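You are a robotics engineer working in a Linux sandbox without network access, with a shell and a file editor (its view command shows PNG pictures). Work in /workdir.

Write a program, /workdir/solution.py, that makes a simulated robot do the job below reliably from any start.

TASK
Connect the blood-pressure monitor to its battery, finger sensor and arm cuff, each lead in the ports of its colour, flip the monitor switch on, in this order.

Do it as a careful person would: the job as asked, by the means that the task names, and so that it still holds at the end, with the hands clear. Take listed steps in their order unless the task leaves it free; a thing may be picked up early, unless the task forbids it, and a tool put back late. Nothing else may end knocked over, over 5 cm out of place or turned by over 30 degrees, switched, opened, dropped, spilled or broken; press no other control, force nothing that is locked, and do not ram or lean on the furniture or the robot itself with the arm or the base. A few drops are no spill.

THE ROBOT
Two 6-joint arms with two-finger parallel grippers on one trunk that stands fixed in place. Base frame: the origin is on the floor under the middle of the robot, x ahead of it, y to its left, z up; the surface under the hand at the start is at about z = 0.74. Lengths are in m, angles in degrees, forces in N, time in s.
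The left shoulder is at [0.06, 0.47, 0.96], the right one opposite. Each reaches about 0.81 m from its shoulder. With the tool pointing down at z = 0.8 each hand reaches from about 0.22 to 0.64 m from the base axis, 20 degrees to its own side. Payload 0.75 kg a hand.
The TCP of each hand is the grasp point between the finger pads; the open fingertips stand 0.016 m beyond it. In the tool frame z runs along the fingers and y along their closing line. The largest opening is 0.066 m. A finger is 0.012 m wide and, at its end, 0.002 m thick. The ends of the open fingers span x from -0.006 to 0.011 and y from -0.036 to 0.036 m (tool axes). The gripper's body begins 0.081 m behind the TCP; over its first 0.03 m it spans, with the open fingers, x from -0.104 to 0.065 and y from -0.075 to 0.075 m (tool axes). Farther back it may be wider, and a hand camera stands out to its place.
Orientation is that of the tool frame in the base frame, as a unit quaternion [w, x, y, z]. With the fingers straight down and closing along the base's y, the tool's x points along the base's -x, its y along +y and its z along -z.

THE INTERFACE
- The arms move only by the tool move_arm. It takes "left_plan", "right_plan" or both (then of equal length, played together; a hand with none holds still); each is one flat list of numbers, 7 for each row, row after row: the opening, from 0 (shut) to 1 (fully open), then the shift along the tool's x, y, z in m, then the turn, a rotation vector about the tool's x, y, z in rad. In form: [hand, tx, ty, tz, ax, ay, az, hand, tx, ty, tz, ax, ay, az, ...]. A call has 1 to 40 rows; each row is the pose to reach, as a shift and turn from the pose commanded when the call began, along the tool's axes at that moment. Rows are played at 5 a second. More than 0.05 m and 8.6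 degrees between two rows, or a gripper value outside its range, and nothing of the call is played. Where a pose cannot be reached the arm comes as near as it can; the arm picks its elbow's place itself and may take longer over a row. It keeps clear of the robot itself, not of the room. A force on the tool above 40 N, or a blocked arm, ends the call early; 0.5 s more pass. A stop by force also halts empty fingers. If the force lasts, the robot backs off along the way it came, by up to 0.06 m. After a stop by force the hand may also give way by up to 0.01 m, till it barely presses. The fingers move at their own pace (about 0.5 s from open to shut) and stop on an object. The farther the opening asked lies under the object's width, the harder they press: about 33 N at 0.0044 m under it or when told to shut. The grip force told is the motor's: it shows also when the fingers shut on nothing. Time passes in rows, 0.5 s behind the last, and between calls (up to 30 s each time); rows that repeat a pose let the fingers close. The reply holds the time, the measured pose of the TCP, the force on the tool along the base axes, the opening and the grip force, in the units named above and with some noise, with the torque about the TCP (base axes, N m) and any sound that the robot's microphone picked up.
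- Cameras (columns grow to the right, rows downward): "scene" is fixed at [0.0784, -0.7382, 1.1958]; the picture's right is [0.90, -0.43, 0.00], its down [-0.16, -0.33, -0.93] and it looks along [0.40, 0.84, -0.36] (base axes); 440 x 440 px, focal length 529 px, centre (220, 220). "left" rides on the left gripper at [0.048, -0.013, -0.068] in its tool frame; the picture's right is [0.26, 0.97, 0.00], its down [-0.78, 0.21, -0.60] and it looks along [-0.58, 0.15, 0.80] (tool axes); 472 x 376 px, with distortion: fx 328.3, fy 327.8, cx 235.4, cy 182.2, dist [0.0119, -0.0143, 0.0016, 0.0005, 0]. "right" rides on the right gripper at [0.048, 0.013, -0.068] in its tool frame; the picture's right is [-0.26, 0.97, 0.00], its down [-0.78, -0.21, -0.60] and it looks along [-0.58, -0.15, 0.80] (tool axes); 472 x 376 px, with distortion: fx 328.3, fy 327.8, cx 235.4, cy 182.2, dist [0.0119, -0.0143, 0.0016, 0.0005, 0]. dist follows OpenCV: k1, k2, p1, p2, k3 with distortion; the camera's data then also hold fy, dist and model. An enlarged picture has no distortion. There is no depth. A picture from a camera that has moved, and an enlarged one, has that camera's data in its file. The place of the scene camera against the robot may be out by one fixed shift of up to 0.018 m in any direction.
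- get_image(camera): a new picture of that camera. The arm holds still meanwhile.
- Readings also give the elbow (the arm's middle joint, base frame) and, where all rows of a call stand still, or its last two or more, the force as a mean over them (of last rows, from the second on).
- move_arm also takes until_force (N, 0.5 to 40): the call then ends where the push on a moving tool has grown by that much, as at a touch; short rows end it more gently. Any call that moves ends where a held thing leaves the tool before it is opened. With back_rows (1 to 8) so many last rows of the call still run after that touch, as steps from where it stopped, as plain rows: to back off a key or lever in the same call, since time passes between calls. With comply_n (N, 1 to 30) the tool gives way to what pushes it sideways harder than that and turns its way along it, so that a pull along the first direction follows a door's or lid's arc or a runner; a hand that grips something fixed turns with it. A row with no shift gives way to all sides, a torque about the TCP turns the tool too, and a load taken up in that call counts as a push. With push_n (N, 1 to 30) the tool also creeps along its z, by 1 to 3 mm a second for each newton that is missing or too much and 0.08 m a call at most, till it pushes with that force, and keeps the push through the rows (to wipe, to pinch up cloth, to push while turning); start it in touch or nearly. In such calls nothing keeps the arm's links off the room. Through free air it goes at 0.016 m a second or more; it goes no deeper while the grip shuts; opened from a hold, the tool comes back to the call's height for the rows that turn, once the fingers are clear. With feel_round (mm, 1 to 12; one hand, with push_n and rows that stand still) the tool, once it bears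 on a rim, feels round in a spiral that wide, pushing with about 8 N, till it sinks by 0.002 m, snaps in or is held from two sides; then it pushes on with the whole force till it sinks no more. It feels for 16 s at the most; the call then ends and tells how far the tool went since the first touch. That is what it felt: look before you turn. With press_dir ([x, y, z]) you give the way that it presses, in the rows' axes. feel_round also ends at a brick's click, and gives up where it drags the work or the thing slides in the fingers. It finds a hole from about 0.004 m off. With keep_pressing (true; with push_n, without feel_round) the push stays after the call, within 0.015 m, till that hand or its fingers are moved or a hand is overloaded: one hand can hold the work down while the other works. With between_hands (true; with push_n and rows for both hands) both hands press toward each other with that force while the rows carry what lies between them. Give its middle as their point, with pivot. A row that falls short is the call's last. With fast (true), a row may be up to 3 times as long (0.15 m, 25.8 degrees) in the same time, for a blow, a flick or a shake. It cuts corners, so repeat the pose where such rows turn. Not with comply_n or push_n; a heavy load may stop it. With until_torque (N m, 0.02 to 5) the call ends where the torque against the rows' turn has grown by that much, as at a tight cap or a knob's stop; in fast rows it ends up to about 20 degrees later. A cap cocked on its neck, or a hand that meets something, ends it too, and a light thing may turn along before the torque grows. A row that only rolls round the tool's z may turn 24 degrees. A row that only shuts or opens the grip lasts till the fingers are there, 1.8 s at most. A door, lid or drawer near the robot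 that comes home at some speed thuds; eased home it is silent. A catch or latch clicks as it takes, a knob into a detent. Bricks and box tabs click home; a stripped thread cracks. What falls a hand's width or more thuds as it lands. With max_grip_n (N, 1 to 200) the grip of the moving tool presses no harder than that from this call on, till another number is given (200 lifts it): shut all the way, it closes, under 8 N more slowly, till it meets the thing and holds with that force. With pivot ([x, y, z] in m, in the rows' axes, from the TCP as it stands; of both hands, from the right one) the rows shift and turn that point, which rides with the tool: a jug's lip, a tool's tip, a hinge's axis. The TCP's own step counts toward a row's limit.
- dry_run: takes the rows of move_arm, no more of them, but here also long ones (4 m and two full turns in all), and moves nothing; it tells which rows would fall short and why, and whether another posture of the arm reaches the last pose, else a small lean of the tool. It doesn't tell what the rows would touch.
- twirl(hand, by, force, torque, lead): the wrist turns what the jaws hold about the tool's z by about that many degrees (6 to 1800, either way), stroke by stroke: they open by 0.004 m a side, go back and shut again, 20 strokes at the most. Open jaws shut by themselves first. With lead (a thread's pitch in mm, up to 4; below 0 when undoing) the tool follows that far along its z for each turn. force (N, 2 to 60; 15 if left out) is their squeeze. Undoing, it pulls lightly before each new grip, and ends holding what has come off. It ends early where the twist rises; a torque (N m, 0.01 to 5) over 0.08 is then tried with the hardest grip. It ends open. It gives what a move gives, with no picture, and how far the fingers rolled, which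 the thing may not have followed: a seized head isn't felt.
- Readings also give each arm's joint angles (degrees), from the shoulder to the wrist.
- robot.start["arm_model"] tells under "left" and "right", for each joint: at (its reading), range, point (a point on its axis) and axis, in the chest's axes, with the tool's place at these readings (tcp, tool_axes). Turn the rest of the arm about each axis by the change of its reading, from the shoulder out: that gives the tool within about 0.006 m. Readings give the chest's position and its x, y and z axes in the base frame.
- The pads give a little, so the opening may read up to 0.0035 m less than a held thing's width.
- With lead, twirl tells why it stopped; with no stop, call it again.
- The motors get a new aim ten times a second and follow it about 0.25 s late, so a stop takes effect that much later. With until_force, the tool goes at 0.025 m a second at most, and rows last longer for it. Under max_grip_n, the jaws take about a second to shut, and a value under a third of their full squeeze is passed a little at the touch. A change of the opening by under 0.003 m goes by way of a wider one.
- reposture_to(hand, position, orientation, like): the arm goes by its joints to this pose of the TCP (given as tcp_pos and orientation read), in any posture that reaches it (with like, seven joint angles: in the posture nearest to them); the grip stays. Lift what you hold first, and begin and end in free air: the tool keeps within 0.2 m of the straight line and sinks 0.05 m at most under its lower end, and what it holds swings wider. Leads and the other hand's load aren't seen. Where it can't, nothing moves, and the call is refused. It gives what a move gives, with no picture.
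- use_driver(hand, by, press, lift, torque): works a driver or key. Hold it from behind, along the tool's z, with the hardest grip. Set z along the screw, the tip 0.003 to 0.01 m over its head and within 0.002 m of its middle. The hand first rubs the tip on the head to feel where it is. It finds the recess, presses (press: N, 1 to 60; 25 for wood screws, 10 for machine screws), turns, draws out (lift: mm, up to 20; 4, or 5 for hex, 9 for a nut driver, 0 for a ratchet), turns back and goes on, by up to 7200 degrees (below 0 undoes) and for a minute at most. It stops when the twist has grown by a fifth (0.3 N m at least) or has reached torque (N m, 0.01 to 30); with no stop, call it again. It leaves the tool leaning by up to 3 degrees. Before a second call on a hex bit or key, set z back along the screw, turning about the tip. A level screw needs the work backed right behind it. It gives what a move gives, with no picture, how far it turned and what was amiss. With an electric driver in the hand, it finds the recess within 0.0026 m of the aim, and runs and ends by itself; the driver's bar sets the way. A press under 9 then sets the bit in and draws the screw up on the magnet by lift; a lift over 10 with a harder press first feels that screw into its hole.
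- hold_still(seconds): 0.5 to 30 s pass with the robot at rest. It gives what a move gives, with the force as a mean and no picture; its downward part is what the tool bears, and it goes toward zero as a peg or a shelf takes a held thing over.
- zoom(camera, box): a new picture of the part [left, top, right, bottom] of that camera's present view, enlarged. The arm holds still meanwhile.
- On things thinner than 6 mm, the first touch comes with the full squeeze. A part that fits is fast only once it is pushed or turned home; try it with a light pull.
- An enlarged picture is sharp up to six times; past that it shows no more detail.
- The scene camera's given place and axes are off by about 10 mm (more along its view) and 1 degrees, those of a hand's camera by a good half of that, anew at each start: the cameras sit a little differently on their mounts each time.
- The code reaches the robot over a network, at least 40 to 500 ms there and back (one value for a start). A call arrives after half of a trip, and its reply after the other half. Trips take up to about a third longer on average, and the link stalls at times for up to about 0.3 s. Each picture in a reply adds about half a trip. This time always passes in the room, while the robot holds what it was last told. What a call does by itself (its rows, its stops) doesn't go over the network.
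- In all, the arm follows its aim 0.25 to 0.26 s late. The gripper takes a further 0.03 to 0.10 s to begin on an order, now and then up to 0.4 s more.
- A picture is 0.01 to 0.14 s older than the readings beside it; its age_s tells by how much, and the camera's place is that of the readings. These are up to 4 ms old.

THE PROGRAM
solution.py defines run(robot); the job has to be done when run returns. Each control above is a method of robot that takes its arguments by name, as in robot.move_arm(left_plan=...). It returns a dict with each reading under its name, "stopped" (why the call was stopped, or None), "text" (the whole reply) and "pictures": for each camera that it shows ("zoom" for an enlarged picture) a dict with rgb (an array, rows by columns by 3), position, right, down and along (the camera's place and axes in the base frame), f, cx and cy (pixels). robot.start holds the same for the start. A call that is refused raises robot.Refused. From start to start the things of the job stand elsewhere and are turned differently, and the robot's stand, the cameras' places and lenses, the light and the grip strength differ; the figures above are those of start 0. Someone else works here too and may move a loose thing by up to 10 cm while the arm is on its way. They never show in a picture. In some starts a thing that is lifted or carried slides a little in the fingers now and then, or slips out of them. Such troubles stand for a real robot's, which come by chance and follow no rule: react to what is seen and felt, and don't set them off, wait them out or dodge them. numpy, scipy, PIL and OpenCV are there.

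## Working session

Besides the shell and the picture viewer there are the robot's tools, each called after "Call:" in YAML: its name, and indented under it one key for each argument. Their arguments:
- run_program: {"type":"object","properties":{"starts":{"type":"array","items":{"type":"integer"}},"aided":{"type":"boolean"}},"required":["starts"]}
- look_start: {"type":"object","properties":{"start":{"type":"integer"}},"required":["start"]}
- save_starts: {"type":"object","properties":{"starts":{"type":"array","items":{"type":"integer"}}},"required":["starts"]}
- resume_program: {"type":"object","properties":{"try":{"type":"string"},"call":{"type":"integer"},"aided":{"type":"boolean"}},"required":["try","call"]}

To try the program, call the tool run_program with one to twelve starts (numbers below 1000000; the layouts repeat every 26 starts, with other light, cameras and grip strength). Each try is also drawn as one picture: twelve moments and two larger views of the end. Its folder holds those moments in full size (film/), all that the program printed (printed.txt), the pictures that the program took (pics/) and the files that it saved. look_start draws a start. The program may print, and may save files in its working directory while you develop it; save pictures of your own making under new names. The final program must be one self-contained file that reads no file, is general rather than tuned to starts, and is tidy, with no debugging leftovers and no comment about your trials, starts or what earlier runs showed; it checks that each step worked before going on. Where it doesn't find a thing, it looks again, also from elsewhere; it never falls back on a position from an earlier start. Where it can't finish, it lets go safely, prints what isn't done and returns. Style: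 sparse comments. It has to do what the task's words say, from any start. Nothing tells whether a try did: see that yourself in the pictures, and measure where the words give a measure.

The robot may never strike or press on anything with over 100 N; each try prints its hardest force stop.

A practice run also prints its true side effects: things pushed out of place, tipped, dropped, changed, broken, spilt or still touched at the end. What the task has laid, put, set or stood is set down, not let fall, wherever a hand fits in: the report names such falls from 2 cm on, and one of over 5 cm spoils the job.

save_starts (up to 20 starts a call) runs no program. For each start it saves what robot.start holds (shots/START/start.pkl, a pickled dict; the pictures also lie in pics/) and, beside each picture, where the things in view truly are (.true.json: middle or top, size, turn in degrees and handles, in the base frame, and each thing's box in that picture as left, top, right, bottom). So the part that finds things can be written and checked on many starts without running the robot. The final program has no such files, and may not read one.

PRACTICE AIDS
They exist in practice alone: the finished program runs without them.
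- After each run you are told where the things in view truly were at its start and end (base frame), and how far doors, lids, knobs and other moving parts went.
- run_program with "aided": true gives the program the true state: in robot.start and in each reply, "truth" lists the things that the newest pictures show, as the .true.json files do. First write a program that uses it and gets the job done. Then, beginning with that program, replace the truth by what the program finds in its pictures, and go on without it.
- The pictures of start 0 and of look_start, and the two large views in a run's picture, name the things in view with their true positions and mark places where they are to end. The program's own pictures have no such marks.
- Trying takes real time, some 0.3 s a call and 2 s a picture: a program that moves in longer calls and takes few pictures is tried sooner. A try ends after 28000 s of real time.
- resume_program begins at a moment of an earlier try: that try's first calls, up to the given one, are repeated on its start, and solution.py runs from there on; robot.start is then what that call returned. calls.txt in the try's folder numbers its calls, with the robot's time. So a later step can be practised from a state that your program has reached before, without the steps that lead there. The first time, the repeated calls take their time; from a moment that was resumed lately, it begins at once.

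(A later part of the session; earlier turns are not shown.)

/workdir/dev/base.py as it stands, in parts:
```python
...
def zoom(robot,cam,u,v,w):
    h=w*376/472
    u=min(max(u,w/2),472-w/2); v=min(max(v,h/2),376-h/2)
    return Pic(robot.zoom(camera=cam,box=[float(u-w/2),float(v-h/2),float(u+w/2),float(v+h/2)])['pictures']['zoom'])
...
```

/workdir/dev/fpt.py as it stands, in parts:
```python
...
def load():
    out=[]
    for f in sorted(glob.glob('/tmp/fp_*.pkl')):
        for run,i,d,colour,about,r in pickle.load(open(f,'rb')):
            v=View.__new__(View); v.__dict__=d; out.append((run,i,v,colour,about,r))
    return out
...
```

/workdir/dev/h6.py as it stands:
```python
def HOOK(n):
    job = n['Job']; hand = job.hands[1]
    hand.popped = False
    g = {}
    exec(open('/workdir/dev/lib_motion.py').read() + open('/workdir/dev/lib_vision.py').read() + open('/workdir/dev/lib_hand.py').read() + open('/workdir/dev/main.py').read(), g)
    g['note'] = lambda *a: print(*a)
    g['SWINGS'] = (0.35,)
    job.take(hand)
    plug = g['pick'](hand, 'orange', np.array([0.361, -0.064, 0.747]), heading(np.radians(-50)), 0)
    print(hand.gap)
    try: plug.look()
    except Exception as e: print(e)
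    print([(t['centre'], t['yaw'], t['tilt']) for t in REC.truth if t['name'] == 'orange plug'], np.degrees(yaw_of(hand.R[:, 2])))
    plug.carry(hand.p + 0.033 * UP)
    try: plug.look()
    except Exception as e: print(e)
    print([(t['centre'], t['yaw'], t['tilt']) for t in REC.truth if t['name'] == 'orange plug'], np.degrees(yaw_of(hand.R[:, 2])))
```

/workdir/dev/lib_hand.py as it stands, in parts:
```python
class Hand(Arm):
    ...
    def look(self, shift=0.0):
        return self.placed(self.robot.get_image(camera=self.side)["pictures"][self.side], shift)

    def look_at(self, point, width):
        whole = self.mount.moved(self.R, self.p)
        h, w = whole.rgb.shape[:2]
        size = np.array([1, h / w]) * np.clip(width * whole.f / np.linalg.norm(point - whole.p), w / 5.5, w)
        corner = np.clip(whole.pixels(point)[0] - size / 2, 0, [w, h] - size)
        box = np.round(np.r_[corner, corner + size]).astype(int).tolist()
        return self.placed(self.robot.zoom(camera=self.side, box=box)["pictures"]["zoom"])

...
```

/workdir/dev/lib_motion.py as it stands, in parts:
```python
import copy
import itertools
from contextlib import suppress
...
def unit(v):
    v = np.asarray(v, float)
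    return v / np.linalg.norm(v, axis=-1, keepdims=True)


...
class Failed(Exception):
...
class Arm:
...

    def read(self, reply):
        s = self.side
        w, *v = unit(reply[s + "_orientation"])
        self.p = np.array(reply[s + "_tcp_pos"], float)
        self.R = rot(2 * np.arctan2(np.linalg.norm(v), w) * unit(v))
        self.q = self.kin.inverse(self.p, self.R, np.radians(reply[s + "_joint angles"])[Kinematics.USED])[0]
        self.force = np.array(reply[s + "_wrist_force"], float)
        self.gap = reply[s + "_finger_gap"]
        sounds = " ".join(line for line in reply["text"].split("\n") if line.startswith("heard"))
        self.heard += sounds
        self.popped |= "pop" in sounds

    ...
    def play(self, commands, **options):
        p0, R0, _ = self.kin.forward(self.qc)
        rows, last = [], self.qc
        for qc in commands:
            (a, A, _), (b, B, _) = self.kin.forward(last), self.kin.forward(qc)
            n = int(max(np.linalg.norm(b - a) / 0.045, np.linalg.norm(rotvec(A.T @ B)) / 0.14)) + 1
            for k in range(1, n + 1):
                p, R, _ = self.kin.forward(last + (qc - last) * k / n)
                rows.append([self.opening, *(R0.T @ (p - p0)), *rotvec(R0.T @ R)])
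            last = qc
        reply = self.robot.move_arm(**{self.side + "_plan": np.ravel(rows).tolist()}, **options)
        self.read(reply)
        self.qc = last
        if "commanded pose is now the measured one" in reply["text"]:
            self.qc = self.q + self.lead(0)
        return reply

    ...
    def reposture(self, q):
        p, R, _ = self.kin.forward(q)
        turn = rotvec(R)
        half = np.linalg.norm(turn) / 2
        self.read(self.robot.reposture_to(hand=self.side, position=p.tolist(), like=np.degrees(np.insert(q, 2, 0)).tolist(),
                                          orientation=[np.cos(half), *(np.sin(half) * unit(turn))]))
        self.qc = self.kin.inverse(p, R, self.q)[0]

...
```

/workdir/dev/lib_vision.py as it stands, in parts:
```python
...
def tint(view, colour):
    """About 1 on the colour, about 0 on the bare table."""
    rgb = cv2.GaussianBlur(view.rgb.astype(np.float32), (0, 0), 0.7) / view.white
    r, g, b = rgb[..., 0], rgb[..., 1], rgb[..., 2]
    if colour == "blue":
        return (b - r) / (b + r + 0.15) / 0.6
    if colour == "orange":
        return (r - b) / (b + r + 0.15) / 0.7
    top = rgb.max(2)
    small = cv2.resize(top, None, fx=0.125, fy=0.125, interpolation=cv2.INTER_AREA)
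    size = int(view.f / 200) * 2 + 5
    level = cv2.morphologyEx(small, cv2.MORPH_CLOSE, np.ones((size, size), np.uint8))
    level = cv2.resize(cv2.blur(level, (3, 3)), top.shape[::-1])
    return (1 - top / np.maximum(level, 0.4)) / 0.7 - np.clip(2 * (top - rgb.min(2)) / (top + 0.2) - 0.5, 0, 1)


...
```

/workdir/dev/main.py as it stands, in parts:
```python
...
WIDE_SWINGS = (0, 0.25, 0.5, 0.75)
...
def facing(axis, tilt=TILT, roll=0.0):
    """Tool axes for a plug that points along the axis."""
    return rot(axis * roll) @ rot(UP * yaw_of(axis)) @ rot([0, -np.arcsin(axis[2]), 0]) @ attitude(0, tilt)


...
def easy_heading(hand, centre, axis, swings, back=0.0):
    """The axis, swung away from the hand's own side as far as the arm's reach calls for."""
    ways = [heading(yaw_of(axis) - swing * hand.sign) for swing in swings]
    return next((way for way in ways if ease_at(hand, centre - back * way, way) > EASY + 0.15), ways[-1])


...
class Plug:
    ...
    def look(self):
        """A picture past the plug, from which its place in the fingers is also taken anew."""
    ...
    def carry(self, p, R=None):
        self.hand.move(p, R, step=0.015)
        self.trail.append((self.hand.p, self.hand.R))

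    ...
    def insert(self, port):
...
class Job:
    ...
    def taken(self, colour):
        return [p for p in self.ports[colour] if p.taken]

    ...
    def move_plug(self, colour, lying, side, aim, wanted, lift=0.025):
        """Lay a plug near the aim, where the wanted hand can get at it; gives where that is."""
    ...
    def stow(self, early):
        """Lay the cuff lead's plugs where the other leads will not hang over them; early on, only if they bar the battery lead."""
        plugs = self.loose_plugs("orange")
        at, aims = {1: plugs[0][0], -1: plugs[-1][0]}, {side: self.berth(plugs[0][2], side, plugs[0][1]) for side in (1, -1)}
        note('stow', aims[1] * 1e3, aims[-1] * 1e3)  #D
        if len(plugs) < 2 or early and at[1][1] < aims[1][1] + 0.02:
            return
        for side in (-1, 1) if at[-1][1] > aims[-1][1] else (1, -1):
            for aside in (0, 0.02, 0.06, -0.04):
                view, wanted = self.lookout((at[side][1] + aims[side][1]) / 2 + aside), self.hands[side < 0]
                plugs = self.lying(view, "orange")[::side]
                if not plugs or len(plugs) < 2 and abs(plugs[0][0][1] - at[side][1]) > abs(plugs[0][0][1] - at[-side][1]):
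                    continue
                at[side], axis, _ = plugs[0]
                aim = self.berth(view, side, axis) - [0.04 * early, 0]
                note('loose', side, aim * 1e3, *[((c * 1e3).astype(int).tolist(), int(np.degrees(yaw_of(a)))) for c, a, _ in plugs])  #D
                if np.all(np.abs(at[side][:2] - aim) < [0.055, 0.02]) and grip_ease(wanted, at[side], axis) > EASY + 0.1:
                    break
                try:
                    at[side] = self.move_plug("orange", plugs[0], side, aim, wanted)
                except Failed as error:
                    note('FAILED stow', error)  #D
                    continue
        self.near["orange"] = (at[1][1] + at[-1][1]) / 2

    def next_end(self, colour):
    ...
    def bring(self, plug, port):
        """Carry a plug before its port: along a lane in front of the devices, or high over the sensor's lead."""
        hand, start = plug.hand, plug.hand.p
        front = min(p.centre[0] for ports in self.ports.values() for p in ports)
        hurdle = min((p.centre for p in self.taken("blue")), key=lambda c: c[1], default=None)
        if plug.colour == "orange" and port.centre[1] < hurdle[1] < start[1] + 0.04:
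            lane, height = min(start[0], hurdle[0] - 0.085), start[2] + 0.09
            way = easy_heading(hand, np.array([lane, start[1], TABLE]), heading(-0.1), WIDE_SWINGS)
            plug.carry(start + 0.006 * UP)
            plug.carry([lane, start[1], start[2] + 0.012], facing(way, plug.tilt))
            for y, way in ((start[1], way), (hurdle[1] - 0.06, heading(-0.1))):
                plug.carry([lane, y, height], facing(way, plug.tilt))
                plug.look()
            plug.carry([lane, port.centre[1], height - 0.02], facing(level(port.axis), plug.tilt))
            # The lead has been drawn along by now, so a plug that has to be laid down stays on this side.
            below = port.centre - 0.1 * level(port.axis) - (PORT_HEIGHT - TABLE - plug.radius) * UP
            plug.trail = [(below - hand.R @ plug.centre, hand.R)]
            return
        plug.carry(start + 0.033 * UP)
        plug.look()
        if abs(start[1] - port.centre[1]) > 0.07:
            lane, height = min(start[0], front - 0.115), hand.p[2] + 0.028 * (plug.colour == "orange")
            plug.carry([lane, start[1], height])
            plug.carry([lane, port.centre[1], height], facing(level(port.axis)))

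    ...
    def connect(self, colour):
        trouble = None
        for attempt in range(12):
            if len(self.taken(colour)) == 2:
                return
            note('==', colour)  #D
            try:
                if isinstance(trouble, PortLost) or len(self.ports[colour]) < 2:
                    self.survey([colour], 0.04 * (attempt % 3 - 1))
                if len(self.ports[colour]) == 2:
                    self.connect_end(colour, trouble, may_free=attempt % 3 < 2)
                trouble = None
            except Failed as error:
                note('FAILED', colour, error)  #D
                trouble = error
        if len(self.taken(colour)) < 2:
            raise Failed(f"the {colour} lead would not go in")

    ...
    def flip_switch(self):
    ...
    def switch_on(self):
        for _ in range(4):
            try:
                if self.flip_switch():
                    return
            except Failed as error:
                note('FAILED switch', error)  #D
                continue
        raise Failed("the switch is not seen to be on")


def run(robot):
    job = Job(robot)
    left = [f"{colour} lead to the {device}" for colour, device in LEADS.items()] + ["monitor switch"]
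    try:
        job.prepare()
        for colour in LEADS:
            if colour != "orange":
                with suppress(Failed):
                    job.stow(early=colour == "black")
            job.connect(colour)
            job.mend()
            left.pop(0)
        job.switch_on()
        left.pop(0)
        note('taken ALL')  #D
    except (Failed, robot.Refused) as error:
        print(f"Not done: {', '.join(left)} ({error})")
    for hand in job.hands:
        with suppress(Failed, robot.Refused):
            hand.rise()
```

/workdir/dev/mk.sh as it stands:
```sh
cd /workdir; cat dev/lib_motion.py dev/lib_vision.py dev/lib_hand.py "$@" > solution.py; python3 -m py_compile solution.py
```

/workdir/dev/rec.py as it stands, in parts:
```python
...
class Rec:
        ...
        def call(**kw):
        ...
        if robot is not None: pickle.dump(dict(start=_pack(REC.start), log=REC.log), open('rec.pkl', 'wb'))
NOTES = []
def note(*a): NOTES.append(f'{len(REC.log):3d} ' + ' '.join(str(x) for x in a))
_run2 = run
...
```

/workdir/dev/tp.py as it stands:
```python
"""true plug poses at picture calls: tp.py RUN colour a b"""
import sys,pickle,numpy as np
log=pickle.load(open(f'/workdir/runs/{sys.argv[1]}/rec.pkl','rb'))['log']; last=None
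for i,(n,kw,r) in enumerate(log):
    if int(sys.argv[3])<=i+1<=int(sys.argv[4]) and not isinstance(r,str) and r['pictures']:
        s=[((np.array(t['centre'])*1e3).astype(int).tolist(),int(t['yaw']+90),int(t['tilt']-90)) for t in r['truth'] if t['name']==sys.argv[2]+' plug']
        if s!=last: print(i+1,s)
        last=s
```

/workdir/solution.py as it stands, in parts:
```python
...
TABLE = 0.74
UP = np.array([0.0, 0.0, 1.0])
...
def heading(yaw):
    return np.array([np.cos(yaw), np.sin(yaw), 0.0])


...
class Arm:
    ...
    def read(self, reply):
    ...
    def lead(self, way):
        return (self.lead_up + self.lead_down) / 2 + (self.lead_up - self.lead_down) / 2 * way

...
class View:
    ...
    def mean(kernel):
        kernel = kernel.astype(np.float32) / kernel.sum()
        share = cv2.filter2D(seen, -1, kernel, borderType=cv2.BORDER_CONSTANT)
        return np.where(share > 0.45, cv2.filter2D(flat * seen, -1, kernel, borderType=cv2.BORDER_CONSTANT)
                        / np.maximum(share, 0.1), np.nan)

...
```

View /workdir/dev/m.png

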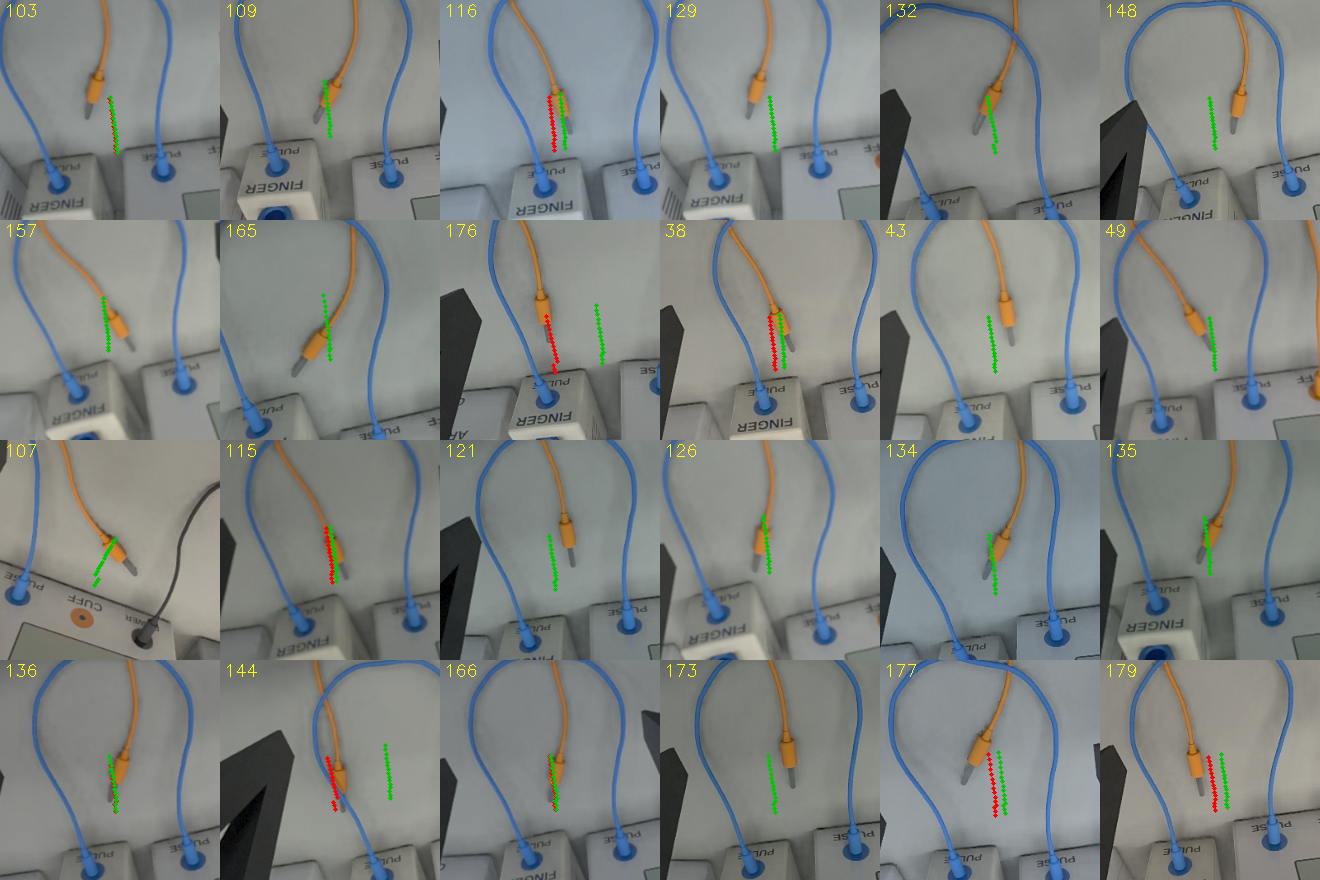

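```bash
cd /workdir/dev; f(){ echo "--- $1"; awk -v a=$2 -v b=$3 '$1>=a && $1<=b' ../runs/$1/notes.txt | grep -v "  feed\|  push\|track" | cut -c1-150; }; grep -E "loose|move|stow|==" ../runs/045_start107/notes.txt | cut -c1-130 | head -30; f 045_start107 445 530; python3 tp.py 045_start107 orange 345 530 | cut -c1-100 | awk 'NR<4 || NR>9'
```

```text
 21 loose orange -0.08 ([466, -48, 747], 2) ([470, -109, 747], 5)
 21 stow [427.1  58.8] [422.  -72.5]
 21 == black
 24 loose black 0.17 ([485, 165, 747], -8) ([471, 104, 747], -9)
 82 == black
 87 loose black 0.17 ([485, 166, 747], -12)
153 loose orange -0.08 ([467, -48, 747], 3) ([470, -109, 747], 5)
153 stow [427.3  69.3] [422.7 -62.2]
156 loose 1 [428.   70.9] ([465, -37, 747], -2) ([457, -97, 747], 0)
168 move right [428.   70.9 747. ] 30 [-3.2 21.7 -1.4]
180 loose 1 [420.8  65.4] ([429, 79, 747], 32)
183 loose -1 [421.5 -63. ] ([470, -109, 747], 4)
206 move right [421.5 -63.  747. ] 14 [-10.6  30.2  -2.9]
217 loose -1 [422.7 -70.7] ([432, -61, 747], 23) ([426, 61, 747], 40)
217 == blue
219 loose blue -0.28 ([451, -258, 747], -34) ([421, -308, 747], -33)
288 == blue
293 loose blue -0.3 ([406, -295, 747], -54)
360 == orange
366 loose orange 0.01 ([426, 74, 747], 14) ([459, 63, 747], 13)
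441 == orange
447 loose orange 0.07 ([461, 72, 747], 47)
458 == orange
462 loose orange 0.07 ([461, 73, 747], 47)
470 == orange
477 loose orange 0.07 ([461, 72, 747], 50)
485 == orange
489 loose orange 0.07 ([461, 72, 747], 50)
504 move right [405.  70. 747.] 34 [6.6 2.1 3.8]
512 == orange
--- 045_start107
447 loose orange 0.07 ([461, 72, 747], 47)
447 cover 0.0
452 port [526.9  43.9 792.3] [56.4 -9.6  2.1] 1.0
455 port [524.6  45.7 791. ] [56.4 -9.8  2.2] 1.0
457 plugs ([467, 64, 752], 29)
458 plug [-12.9 -14.6  87.7] [-37.9  27.9  32.8] 64 [-5.9 16.3  5. ]
458 DETOUR False
458 FAILED orange pose out of reach
458 == orange
462 loose orange 0.07 ([461, 73, 747], 47)
466 plugs ([446, 95, 747], 59)
467 plug [-13.2  24.7  94. ] [-40.   11.1  39.5] 65 [-5.  -8.7  8.1]
467 DETOUR True
470 plug [  0.2 -23.7  47.8] [-37.7 -13.5  41. ] 8 [ -8.7 -10.9   8.2]
470 FAILED orange plug not clear
470 == orange
477 loose orange 0.07 ([461, 72, 747], 50)
477 cover 0.0
482 port [523.7  42.9 791.5] [56.4 -9.9  2.1] 1.0
484 plugs ([469, 64, 750], 34)
485 plug [-14.  -15.9  85.9] [-38.1  27.9  32.4] 62 [-6.3 17.6  4.1]
485 DETOUR False
485 FAILED orange pose out of reach
485 == orange
489 loose orange 0.07 ([461, 72, 747], 50)
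493 plugs ([476, 75, 744], 57)
494 plug [-12.6 -16.8  99.5] [-40.5  -8.1  39.7] 66 [-10.3  -9.9   6.7]
497 plug [ 3.5  4.  33.7] [-41.6  -7.2  38.7] 46 [-11.8 -11.2   9.1]
501 plug [ 7.4 -0.1  8.6] [-40.1  -6.6  40.4] 64 [-12.5 -10.5  10.8]
503 plug [ 5.   0.3 11.4] [-40.3  -6.4  40.2] 66 [ 13.3  12.9 -11.2]
503 lying [ 5.   0.  11.4] 44.9 7
504 move right [405.  70. 747.] 34 [6.6 2.1 3.8]
505 DETOUR True
512 == orange
517 loose orange 0.07 ([435, 70, 747], 51)
517 cover 0.0
522 port [524.3  42.8 791.9] [56.4 -9.8  2.2] 1.0
524 plugs ([440, 53, 750], 55)
525 plug [-13.4 -18.9  87.1] [-37.8  27.7  33. ] 63 [-5.2 17.1  3.9]
528 plug [ 9.3  6.2 35. ] [-39.7  20.2  36.1] 70 [-10.9  19.4   6.3]
349 [([412, 73, 748], 18, 0), ([444, 64, 748], 18, -3)]
384 [([414, 68, 747], 21, 0), ([444, 63, 748], 18, -3)]
387 [([415, 65, 747], 18, 0), ([445, 62, 748], 19, -4)]
409 [([449, 81, 748], 44, 0), ([481, -271, 786], -4, 0)]
413 [([449, 81, 748], 45, 0), ([485, -271, 785], -4, 0)]
417 [([449, 81, 748], 46, 0), ([488, -273, 785], -4, 0)]
447 [([450, 82, 748], 56, 0), ([519, -274, 785], -5, 0)]
470 [([450, 82, 747], 56, 0), ([519, -274, 785], -5, 0)]
477 [([450, 82, 747], 59, 0), ([519, -274, 785], -5, 0)]
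497 [([450, 82, 748], 59, 0), ([519, -274, 785], -5, 0)]
517 [([426, 77, 747], 60, 0), ([519, -274, 785], -5, 0)]
```

```bash
cd /workdir/dev; python3 tp.py 045_start107 orange 205 366 | cut -c1-100;  python3 tp.py 045_start107 blue 215 300 | cut -c1-100; python3 - <<'E'
import pickle
log=pickle.load(open('/workdir/runs/045_start107/rec.pkl','rb'))['log']
print([i+1 for i,(n,kw,r) in enumerate(log) if 215<i<368 and r['pictures']])
E
```

```text
205 [([424, 85, 747], 39, 0), ([462, -94, 748], 4, 0)]
217 [([423, 85, 748], 39, 0), ([423, -42, 748], 24, 0)]
243 [([423, 85, 748], 39, 0), ([423, -42, 748], 25, 0)]
247 [([412, 74, 748], 21, 0), ([421, 48, 748], 29, -9)]
249 [([412, 74, 748], 20, 0), ([429, 53, 748], 27, -9)]
251 [([412, 74, 748], 19, 0), ([436, 57, 748], 27, -9)]
256 [([412, 74, 748], 19, 0), ([438, 59, 748], 26, -9)]
261 [([412, 74, 748], 19, 0), ([439, 59, 748], 25, -9)]
266 [([412, 74, 748], 19, 0), ([440, 59, 748], 25, -9)]
293 [([412, 74, 748], 18, 0), ([443, 62, 748], 26, -7)]
320 [([412, 73, 748], 18, 0), ([444, 64, 748], 19, -3)]
322 [([412, 74, 748], 18, 0), ([444, 64, 748], 18, -3)]
324 [([412, 73, 748], 18, 0), ([444, 64, 748], 18, -3)]
217 [([449, -248, 747], -36, 0), ([414, -297, 747], -35, 0)]
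243 [([444, -253, 776], -37, 0), ([414, -298, 747], -35, 0)]
247 [([445, -9, 781], -1, -2), ([402, -285, 747], -51, 0)]
249 [([457, -6, 781], -1, -1), ([402, -285, 747], -51, 0)]
251 [([469, -4, 785], -2, -1), ([402, -285, 747], -51, 0)]
256 [([481, -6, 787], -3, 0), ([402, -285, 747], -54, 0)]
261 [([486, -7, 786], -3, 0), ([402, -285, 747], -54, 0)]
266 [([490, -7, 785], -4, 0), ([402, -285, 747], -55, 0)]
293 [([505, -8, 785], -3, 0), ([402, -285, 747], -58, 0)]
[217, 219, 222, 223, 225, 226, 228, 230, 231, 234, 238, 240, 243, 247, 249, 251, 256, 261, 266, 293, 297, 298, 300, 301, 303, 305, 306, 309, 313, 316, 320, 322, 324, 329, 333, 336, 349, 351, 366]
```

```bash
cd /workdir/dev; python3 - <<'E'
s=open('main.py').read()
a=s.index("        hurdle = min((p.centre for p in self.taken")
b=s.index("            plug.carry([lane, port.centre[1], height - 0.02]")
s=s[:a]+'''        loop = [p.centre for p in self.taken("blue")]
        hurdle = min(loop, key=lambda c: c[1], default=None)
        if plug.colour == "orange" and port.centre[1] < hurdle[1] < start[1] + 0.04:
            # The long pin would hook the sensor's lead, so it is lifted from the middle of that lead's loop.
            lane, middle, height = min(start[0], hurdle[0] - 0.085), max(start[1], np.mean(loop, 0)[1]), start[2] + 0.09
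            way = easy_heading(hand, np.array([lane, middle, TABLE]), heading(-0.1), WIDE_SWINGS)
            plug.carry(start + 0.006 * UP)
            plug.carry([lane, middle, start[2] + 0.012], facing(way, plug.tilt))
            plug.trail = [(np.array([lane, middle, start[2]]), hand.R)]
            for y, way in ((middle, way), (hurdle[1] - 0.06, heading(-0.1))):
                plug.carry([lane, y, height], facing(way, plug.tilt))
                plug.look()
'''+s[b:]
open('main.py','w').write(s)
E
cd ..; sh dev/mk.sh dev/main.py dev/rec.py; echo "REPLAY=('045_start144',476)" >> solution.py
```

```text
(no output)
```

Call:
resume_program:
  try: "045_start144"
  call: 476
  aided: true

```text
start 144: the program ran to its end; ended at 647 s after 70 calls; force stops 0; side effects: none; picture: runs/046_start144/film.png
truly, at the start (base frame, m): orange lead middle [0.314, -0.052, 0.743]; orange plug middle [0.413, 0.05, 0.747], turned -56.0 degrees; orange plug middle [0.446, 0.001, 0.747], turned -56.0 degrees; black lead middle [0.344, 0.137, 0.743]; black plug middle [0.449, 0.217, 0.747], turned -65.0 degrees; black plug middle [0.474, 0.163, 0.747], turned -65.0 degrees; blue lead middle [0.291, -0.291, 0.743]; blue plug middle [0.413, -0.235, 0.746], turned -78.0 degrees; blue plug middle [0.426, -0.293, 0.746], turned -78.0 degrees; monitor switch middle [0.564, -0.003, 0.915], turned to -10.0 degrees (shut -10.0, open 10.0); arm cuff middle [0.567, -0.27, 0.854], turned -97.0 degrees; finger sensor middle [0.59, -0.101, 0.798], turned -92.0 degrees; blood-pressure monitor middle [0.589, 0.083, 0.843], turned -87.0 degrees; battery pack middle [0.582, 0.292, 0.808], turned -80.0 degrees; float dome middle [0.425, 0.46, 0.757], turned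 90.0 degrees
truly, at the end (base frame, m): orange lead middle [0.393, -0.084, 0.76]; orange plug middle [0.521, 0.079, 0.785], turned -87.0 degrees; orange plug middle [0.497, -0.262, 0.785], turned -97.0 degrees; black lead middle [0.378, 0.196, 0.76]; black plug middle [0.504, 0.278, 0.785], turned -78.0 degrees; black plug middle [0.506, 0.153, 0.785], turned -87.0 degrees; blue lead middle [0.384, -0.053, 0.761]; blue plug middle [0.515, 0.004, 0.785], turned -87.0 degrees; blue plug middle [0.513, -0.099, 0.785], turned -92.0 degrees; monitor switch middle [0.564, -0.004, 0.915], turned to 10.0 degrees (shut -10.0, open 10.0); arm cuff middle [0.567, -0.27, 0.854], turned -97.0 degrees; float dome middle [0.425, 0.46, 0.757], turned 90.0 degrees; battery pack middle [0.582, 0.292, 0.808], turned -80.0 degrees; blood-pressure monitor middle [0.59, 0.083, 0.843], turned -87.0 degrees; finger sensor middle [0.59, -0.101, 0.798], turned -92.0 degrees; filter cover middle [0.52, 0.48, 0.752], turned 90.0 degrees
truly, parts that move: monitor switch turns from -10 (shut) to 10 (open) degrees: -10 at the start, -10 to 10 on the way, 10 at the end
```

```bash
cd /workdir; ls runs | tail -3; tail -3 solution.py; grep -n "middle" dev/main.py | head; awk '$1>=476' runs/046_start144/notes.txt | grep -v "  feed\|  push\|track" | cut -c1-140
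```

```text
045_start177
045_start179
046_start144
            open('notes.txt', 'w').write('\n'.join(NOTES) + '\n')
            if not REPLAY: print('\n'.join(l for l in NOTES if any(k in l for k in ('FAILED', 'taken', 'FEEL', 'MISS', 'CROSSED', 'SLID', 'DETOUR'))))
REPLAY=('045_start144',476)
144:    """A plug in a hand; its middle and tilt are in the tool frame."""
515:        """The lead's loose plugs from left to right: middle, axis and the view that shows each."""
620:            # The long pin would hook the sensor's lead, so it is lifted from the middle of that lead's loop.
621:            lane, middle, height = min(start[0], hurdle[0] - 0.085), max(start[1], np.mean(loop, 0)[1]), start[2] + 0.09
622:            way = easy_heading(hand, np.array([lane, middle, TABLE]), heading(-0.1), WIDE_SWINGS)
624:            plug.carry([lane, middle, start[2] + 0.012], facing(way, plug.tilt))
625:            plug.trail = [(np.array([lane, middle, start[2]]), hand.R)]
626:            for y, way in ((middle, way), (hurdle[1] - 0.06, heading(-0.1))):
 [581.7  19.1 785. ]]
480 held [  4.    0.  -10.4] 43.5 48 0.0 13.5
482 held [  4.1   0.  -10.5] 43.7 51 0.0 13.5
485 held [  4.    0.1 -10.4] 43.4 54 0.0 13.5
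487 held [  4.2   0.1 -10.4] 43.3 53 0.0 13.5
487 aim -35.0 [-0.1  2.3  0.3] over 3
489 held [  4.2   0.1 -10.4] 43.4 52 0.0 13.5
489 aim -19.6 [-0.1  1.7  0.1] over 3
494 held [  4.4   0.  -10.4] 43.4 52 0.0 13.5
498 held [  4.3   0.  -10.4] 43.4 52 0.0 13.5
502 held [  4.4   0.  -10.4] 43.3 50 0.0 13.5
534 rocker (array([558.2,  11.2, 914.7]), array([  6. , -15.3,  54.9]), np.float64(-1.0))
537 rocker (array([558.4,  11.2, 915.6]), array([  5.8, -15.2,  54.9]), np.float64(-1.0))
541   press [-0.5  0.4 -0.7] [5.9 5.9 9.8] heard: click
545 rocker (array([558.5,  10.7, 918. ]), array([ 4.6,  3.7, 57. ]), np.float64(-1.0))
545 taken ALL
```

```bash
cd /workdir/dev; f(){ echo "--- $1"; awk -v a=$2 -v b=$3 '$1>=a && $1<=b' ../runs/$1/notes.txt | grep -v "  feed\|  push\|track" | cut -c1-150; }; f 045_start136 20 66; python3 - <<'E'
import pickle,numpy as np,glob,os
np.set_printoptions(precision=1,suppress=True)
log=pickle.load(open('/workdir/runs/045_start136/rec.pkl','rb'))['log']
for i in range(33,44):
    n,kw,r=log[i]
    if n=='move_arm': print(i+1,np.array(r['left_tcp_pos'])*1e3,r['left_wrist_force'],round(r['left_finger_gap']*1e3,1),r['stopped'])
from collections import Counter
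C=Counter()
for d in sorted(glob.glob('/workdir/runs/0[34]*')):
    if not os.path.exists(d+'/rec.pkl'): continue
    for n,kw,r in pickle.load(open(d+'/rec.pkl','rb'))['log']:
        if isinstance(r,str): C['REF '+r[:60]]+=1
        elif r.get('stopped'): C[os.path.basename(d)+' '+r['stopped'][:28]]+=1
        if not isinstance(r,str):
            for l in r['text'].split('\n'):
                if l.startswith('heard'): C[l[:30]]+=1
print(C)
E
```

```text
--- 045_start136
 21 loose orange 0.01 ([418, 40, 747], 5) ([419, -17, 747], -1)
 21 stow [421.3  85.4] [427.3 -46.5]
 21 == black
 23 loose black 0.16 ([406, 190, 747], 24) ([430, 135, 747], 19)
 23 cover 0.0
 28 port [513.1 159.3 784.7] [57.1  5.   0.7] 1.0
 30 plugs ([420, 140, 744], 20) ([385, 181, 752], 38)
 31 plug [-3.1  7.5 95.4] [-40.1   0.6  40.9] 66 [-4.3 13.8  4.8]
 34 plug [11.6 -0.3 33.9] [-40.4   0.   40.7] 69 [-7.1 12.7  7. ]
 38 plug [ 4.6 -0.8 10.9] [-40.6  -0.1  40.4] 58 [-7.5 10.2  6.7]
 38 lying [ 4.6 -0.  10.9] 44.8 0
 42 FAILED black plug not gripped cleanly
 42 == black
 46 loose black 0.16 ([406, 189, 747], 24) ([430, 137, 747], 17)
 46 cover 0.0
 51 port [512.6 159.7 784.7] [57.1  5.2  0.8] 1.0
 53 plugs ([421, 144, 744], 18) ([385, 182, 752], 36)
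 54 plug [-5.6  6.4 93.2] [-40.3   0.6  40.8] 66 [-3.9 14.7  3.6]
 57 plug [12.4 -0.6 32.4] [-40.   -0.1  41. ] 67 [-7.5 11.4  6.4]
 60 plug [ 4.4  0.2 11.1] [-40.5   0.   40.5] 55 [-7.4 11.1  6.1]
 60 lying [ 4.4  0.  11.1] 45.0 0
 63 held [  3.8   0.2 -10.4] 44.3 53 0.0 12.1
 65 held [  4.3   0.2 -10.3] 44.0 43 0.0 12.1
35 [416.3 137.1 762.3] [-7.8, 11.6, 7.4] 29.8 None
36 [415.8 137.5 759.1] [-6.3, 11.2, 7.2] 29.8 None
37 [415.7 137.5 757.7] [-7.5, 10.2, 6.7] 29.8 None
39 [415.9 137.2 757.8] [-7.4, 10.2, 7.8] 12.8 None
40 [414.4 138.9 788.2] [8.7, -13.1, -10.3] 0.2 None
41 [414.  140.2 788.5] [5.9, -9.1, -9.9] 27.7 None
42 [388.9 132.3 830.9] [7.8, -13.9, -9.3] 27.7 None
43 [281.6 267.6 855.6] [7.1, -9.2, -14.1] 27.7 None
Counter({'heard: snap': 389, 'heard: click': 58, '039_start28 stopped in row 2 (left hand)': 10, '039_start43 stopped in row 11 (right han': 5, '030_start4 stopped in row 2 (left hand)': 1, '034_start34 stopped in row 2 (right hand': 1})
```

```bash
cd /workdir/dev; python3 - <<'E'
s=open('main.py').read()
def rep(a,b):
    global s
    assert s.count(a)==1,(s.count(a),a); s=s.replace(a,b)
rep('''                try:
                    at[side] = self.move_plug("orange", plugs[0], side, aim, wanted)
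                except Failed as error:
                    note('FAILED stow', error)  #D
                    continue
''','''                with suppress(Failed):
                    at[side] = self.move_plug("orange", plugs[0], side, aim, wanted)
''')
rep('''            try:
                if self.flip_switch():
                    return
            except Failed as error:
                note('FAILED switch', error)  #D
                continue
''','''            with suppress(Failed):
                if self.flip_switch():
                    return
''')
rep('''    except (Failed, robot.Refused) as error:''','''    except Failed as error:''')
rep('''        with suppress(Failed, robot.Refused):''','''        with suppress(Failed):''')
rep('''        raise Failed(f"the {colour} lead would not go in")''','''        raise Failed(f"the {colour} lead is not in both its ports: {trouble}")''')
open('main.py','w').write(s)
s=open('lib_motion.py').read()
rep('''import copy
''','''"""Plugs the monitor's three leads into the ports of their colours, then flips its switch on."""
import copy
''')
rep('''    def read(self, reply):''','''    def call(self, control, **arguments):
        try:
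            return getattr(self.robot, control)(**arguments)
        except self.robot.Refused as error:
            raise Failed(f"{control} refused: {error}") from error

    def read(self, reply):''')
rep('''self.robot.move_arm(**{self.side + "_plan"''','''self.call("move_arm", **{self.side + "_plan"''')
rep('''        self.read(self.robot.reposture_to(hand=self.side, position=p.tolist(), like=np.degrees(np.insert(q, 2, 0)).tolist(),
                                          orientation=[np.cos(half), *(np.sin(half) * unit(turn))]))''','''        self.read(self.call("reposture_to", hand=self.side, position=p.tolist(), like=np.degrees(np.insert(q, 2, 0)).tolist(),
                            orientation=[np.cos(half), *(np.sin(half) * unit(turn))]))''')
open('lib_motion.py','w').write(s)
s=open('lib_hand.py').read()
rep('self.robot.get_image(camera=self.side)','self.call("get_image", camera=self.side)')
rep('self.robot.zoom(camera=self.side, box=box)','self.call("zoom", camera=self.side, box=box)')
open('lib_hand.py','w').write(s)
s=open('rec.py').read()
s=s.replace("NOTES = []\n","""class suppress(suppress):
    def __exit__(s, t, e, tb):
        if t and issubclass(t, Failed): note('FAILED (suppressed)', e)
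        return super().__exit__(t, e, tb)
NOTES = []
""")
open('rec.py','w').write(s)
E
cat > final.sh <<'E'
cd /workdir; cat dev/lib_motion.py dev/lib_vision.py dev/lib_hand.py dev/main.py | grep -v '#D$' > solution.py; python3 -m py_compile solution.py
E
sh final.sh; cd ..; wc -l solution.py; grep -n "note(\|#D\|truth\|open(" solution.py; python3 -m pyflakes solution.py 2>&1 | head; grep -n "#" solution.py | cut -c1-170; awk 'length>135 {print FNR": "length}' solution.py | tr '\n' ' '
python3 - <<'E'
import ast,re
src=open('/workdir/solution.py').read(); t=ast.parse(src)
for n in ast.walk(t):
    if isinstance(n,(ast.FunctionDef,ast.ClassDef)) and len(re.findall(r'\b'+n.name+r'\b',src))<2: print('unused',n.name)
    if isinstance(n,ast.FunctionDef):
        st={x.id for x in ast.walk(n) if isinstance(x,ast.Name) and isinstance(x.ctx,ast.Store)}|{a.arg for a in n.args.args}
        ld={x.id for x in ast.walk(n) if isinstance(x,ast.Name) and isinstance(x.ctx,ast.Load)}
        if st-ld-{'_','self'}: print(n.name,st-ld-{'_','self'})
for m in re.findall(r'^([A-Z_]+) =',src,re.M):
    if len(re.findall(r'\b'+m+r'\b',src))<2: print('unused',m)
for m in set(re.findall(r'self\.(\w+)',src)):
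    if len(re.findall(r'\.'+m+r'\b',src))<2 and 'def '+m not in src: print('attr',m)
for m in ['copy','itertools','block_diag','gaussian_filter','gaussian_filter1d','map_coordinates','least_squares','nnls']:
    if len(re.findall(r'\b'+m+r'\b',src))<2: print('unused',m)
E
```

```text
1596 solution.py
python3.13: No module named pyflakes
398:# Radius of the body, radius and length of the pin.
555:    # Angle round the axis, place along it and radius: front rim, rear rim, the sleeve's foot and its mouth, then flanks.
1115:            # Bearing down on the pin keeps a light device from sliding away.
1179:        # A lone plug that lies well over to the wrong side may be the lead's other end.
1299:            # A ring where a port was seen before may be partly hidden by now.
1359:            # The work posture reads places differently from the lookout, so only the shift is carried over.
1409:        # First the end that need not pass the other plug, else the one with the shorter way.
1421:            # The long pin would hook the sensor's lead, so it is lifted from the middle of that lead's loop.
1431:            # The lead has been drawn along by now, so a plug that has to be laid down stays on this side.
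1542:        # While the switch is off, its "I" end is the raised one.
1377: 138 tint {'g'}
unused run
attr STIFFNESS
```

```bash
cd /workdir/dev; python3 - <<'E'
s=open('lib_vision.py').read()
s=s.replace("r, g, b = rgb[..., 0], rgb[..., 1], rgb[..., 2]","r, b = rgb[..., 0], rgb[..., 2]")
open('lib_vision.py','w').write(s)
s=open('main.py').read()
s=s.replace('''"""Lay the cuff lead's plugs where the other leads will not hang over them; early on, only if they bar the battery lead."""''','''"""Lay the cuff lead's plugs clear of the other leads; early on, only if they bar the battery lead."""''')
open('main.py','w').write(s)
E
sh final.sh; cd ..; cp solution.py dev/final_v11.py
```

```text
(no output)
```

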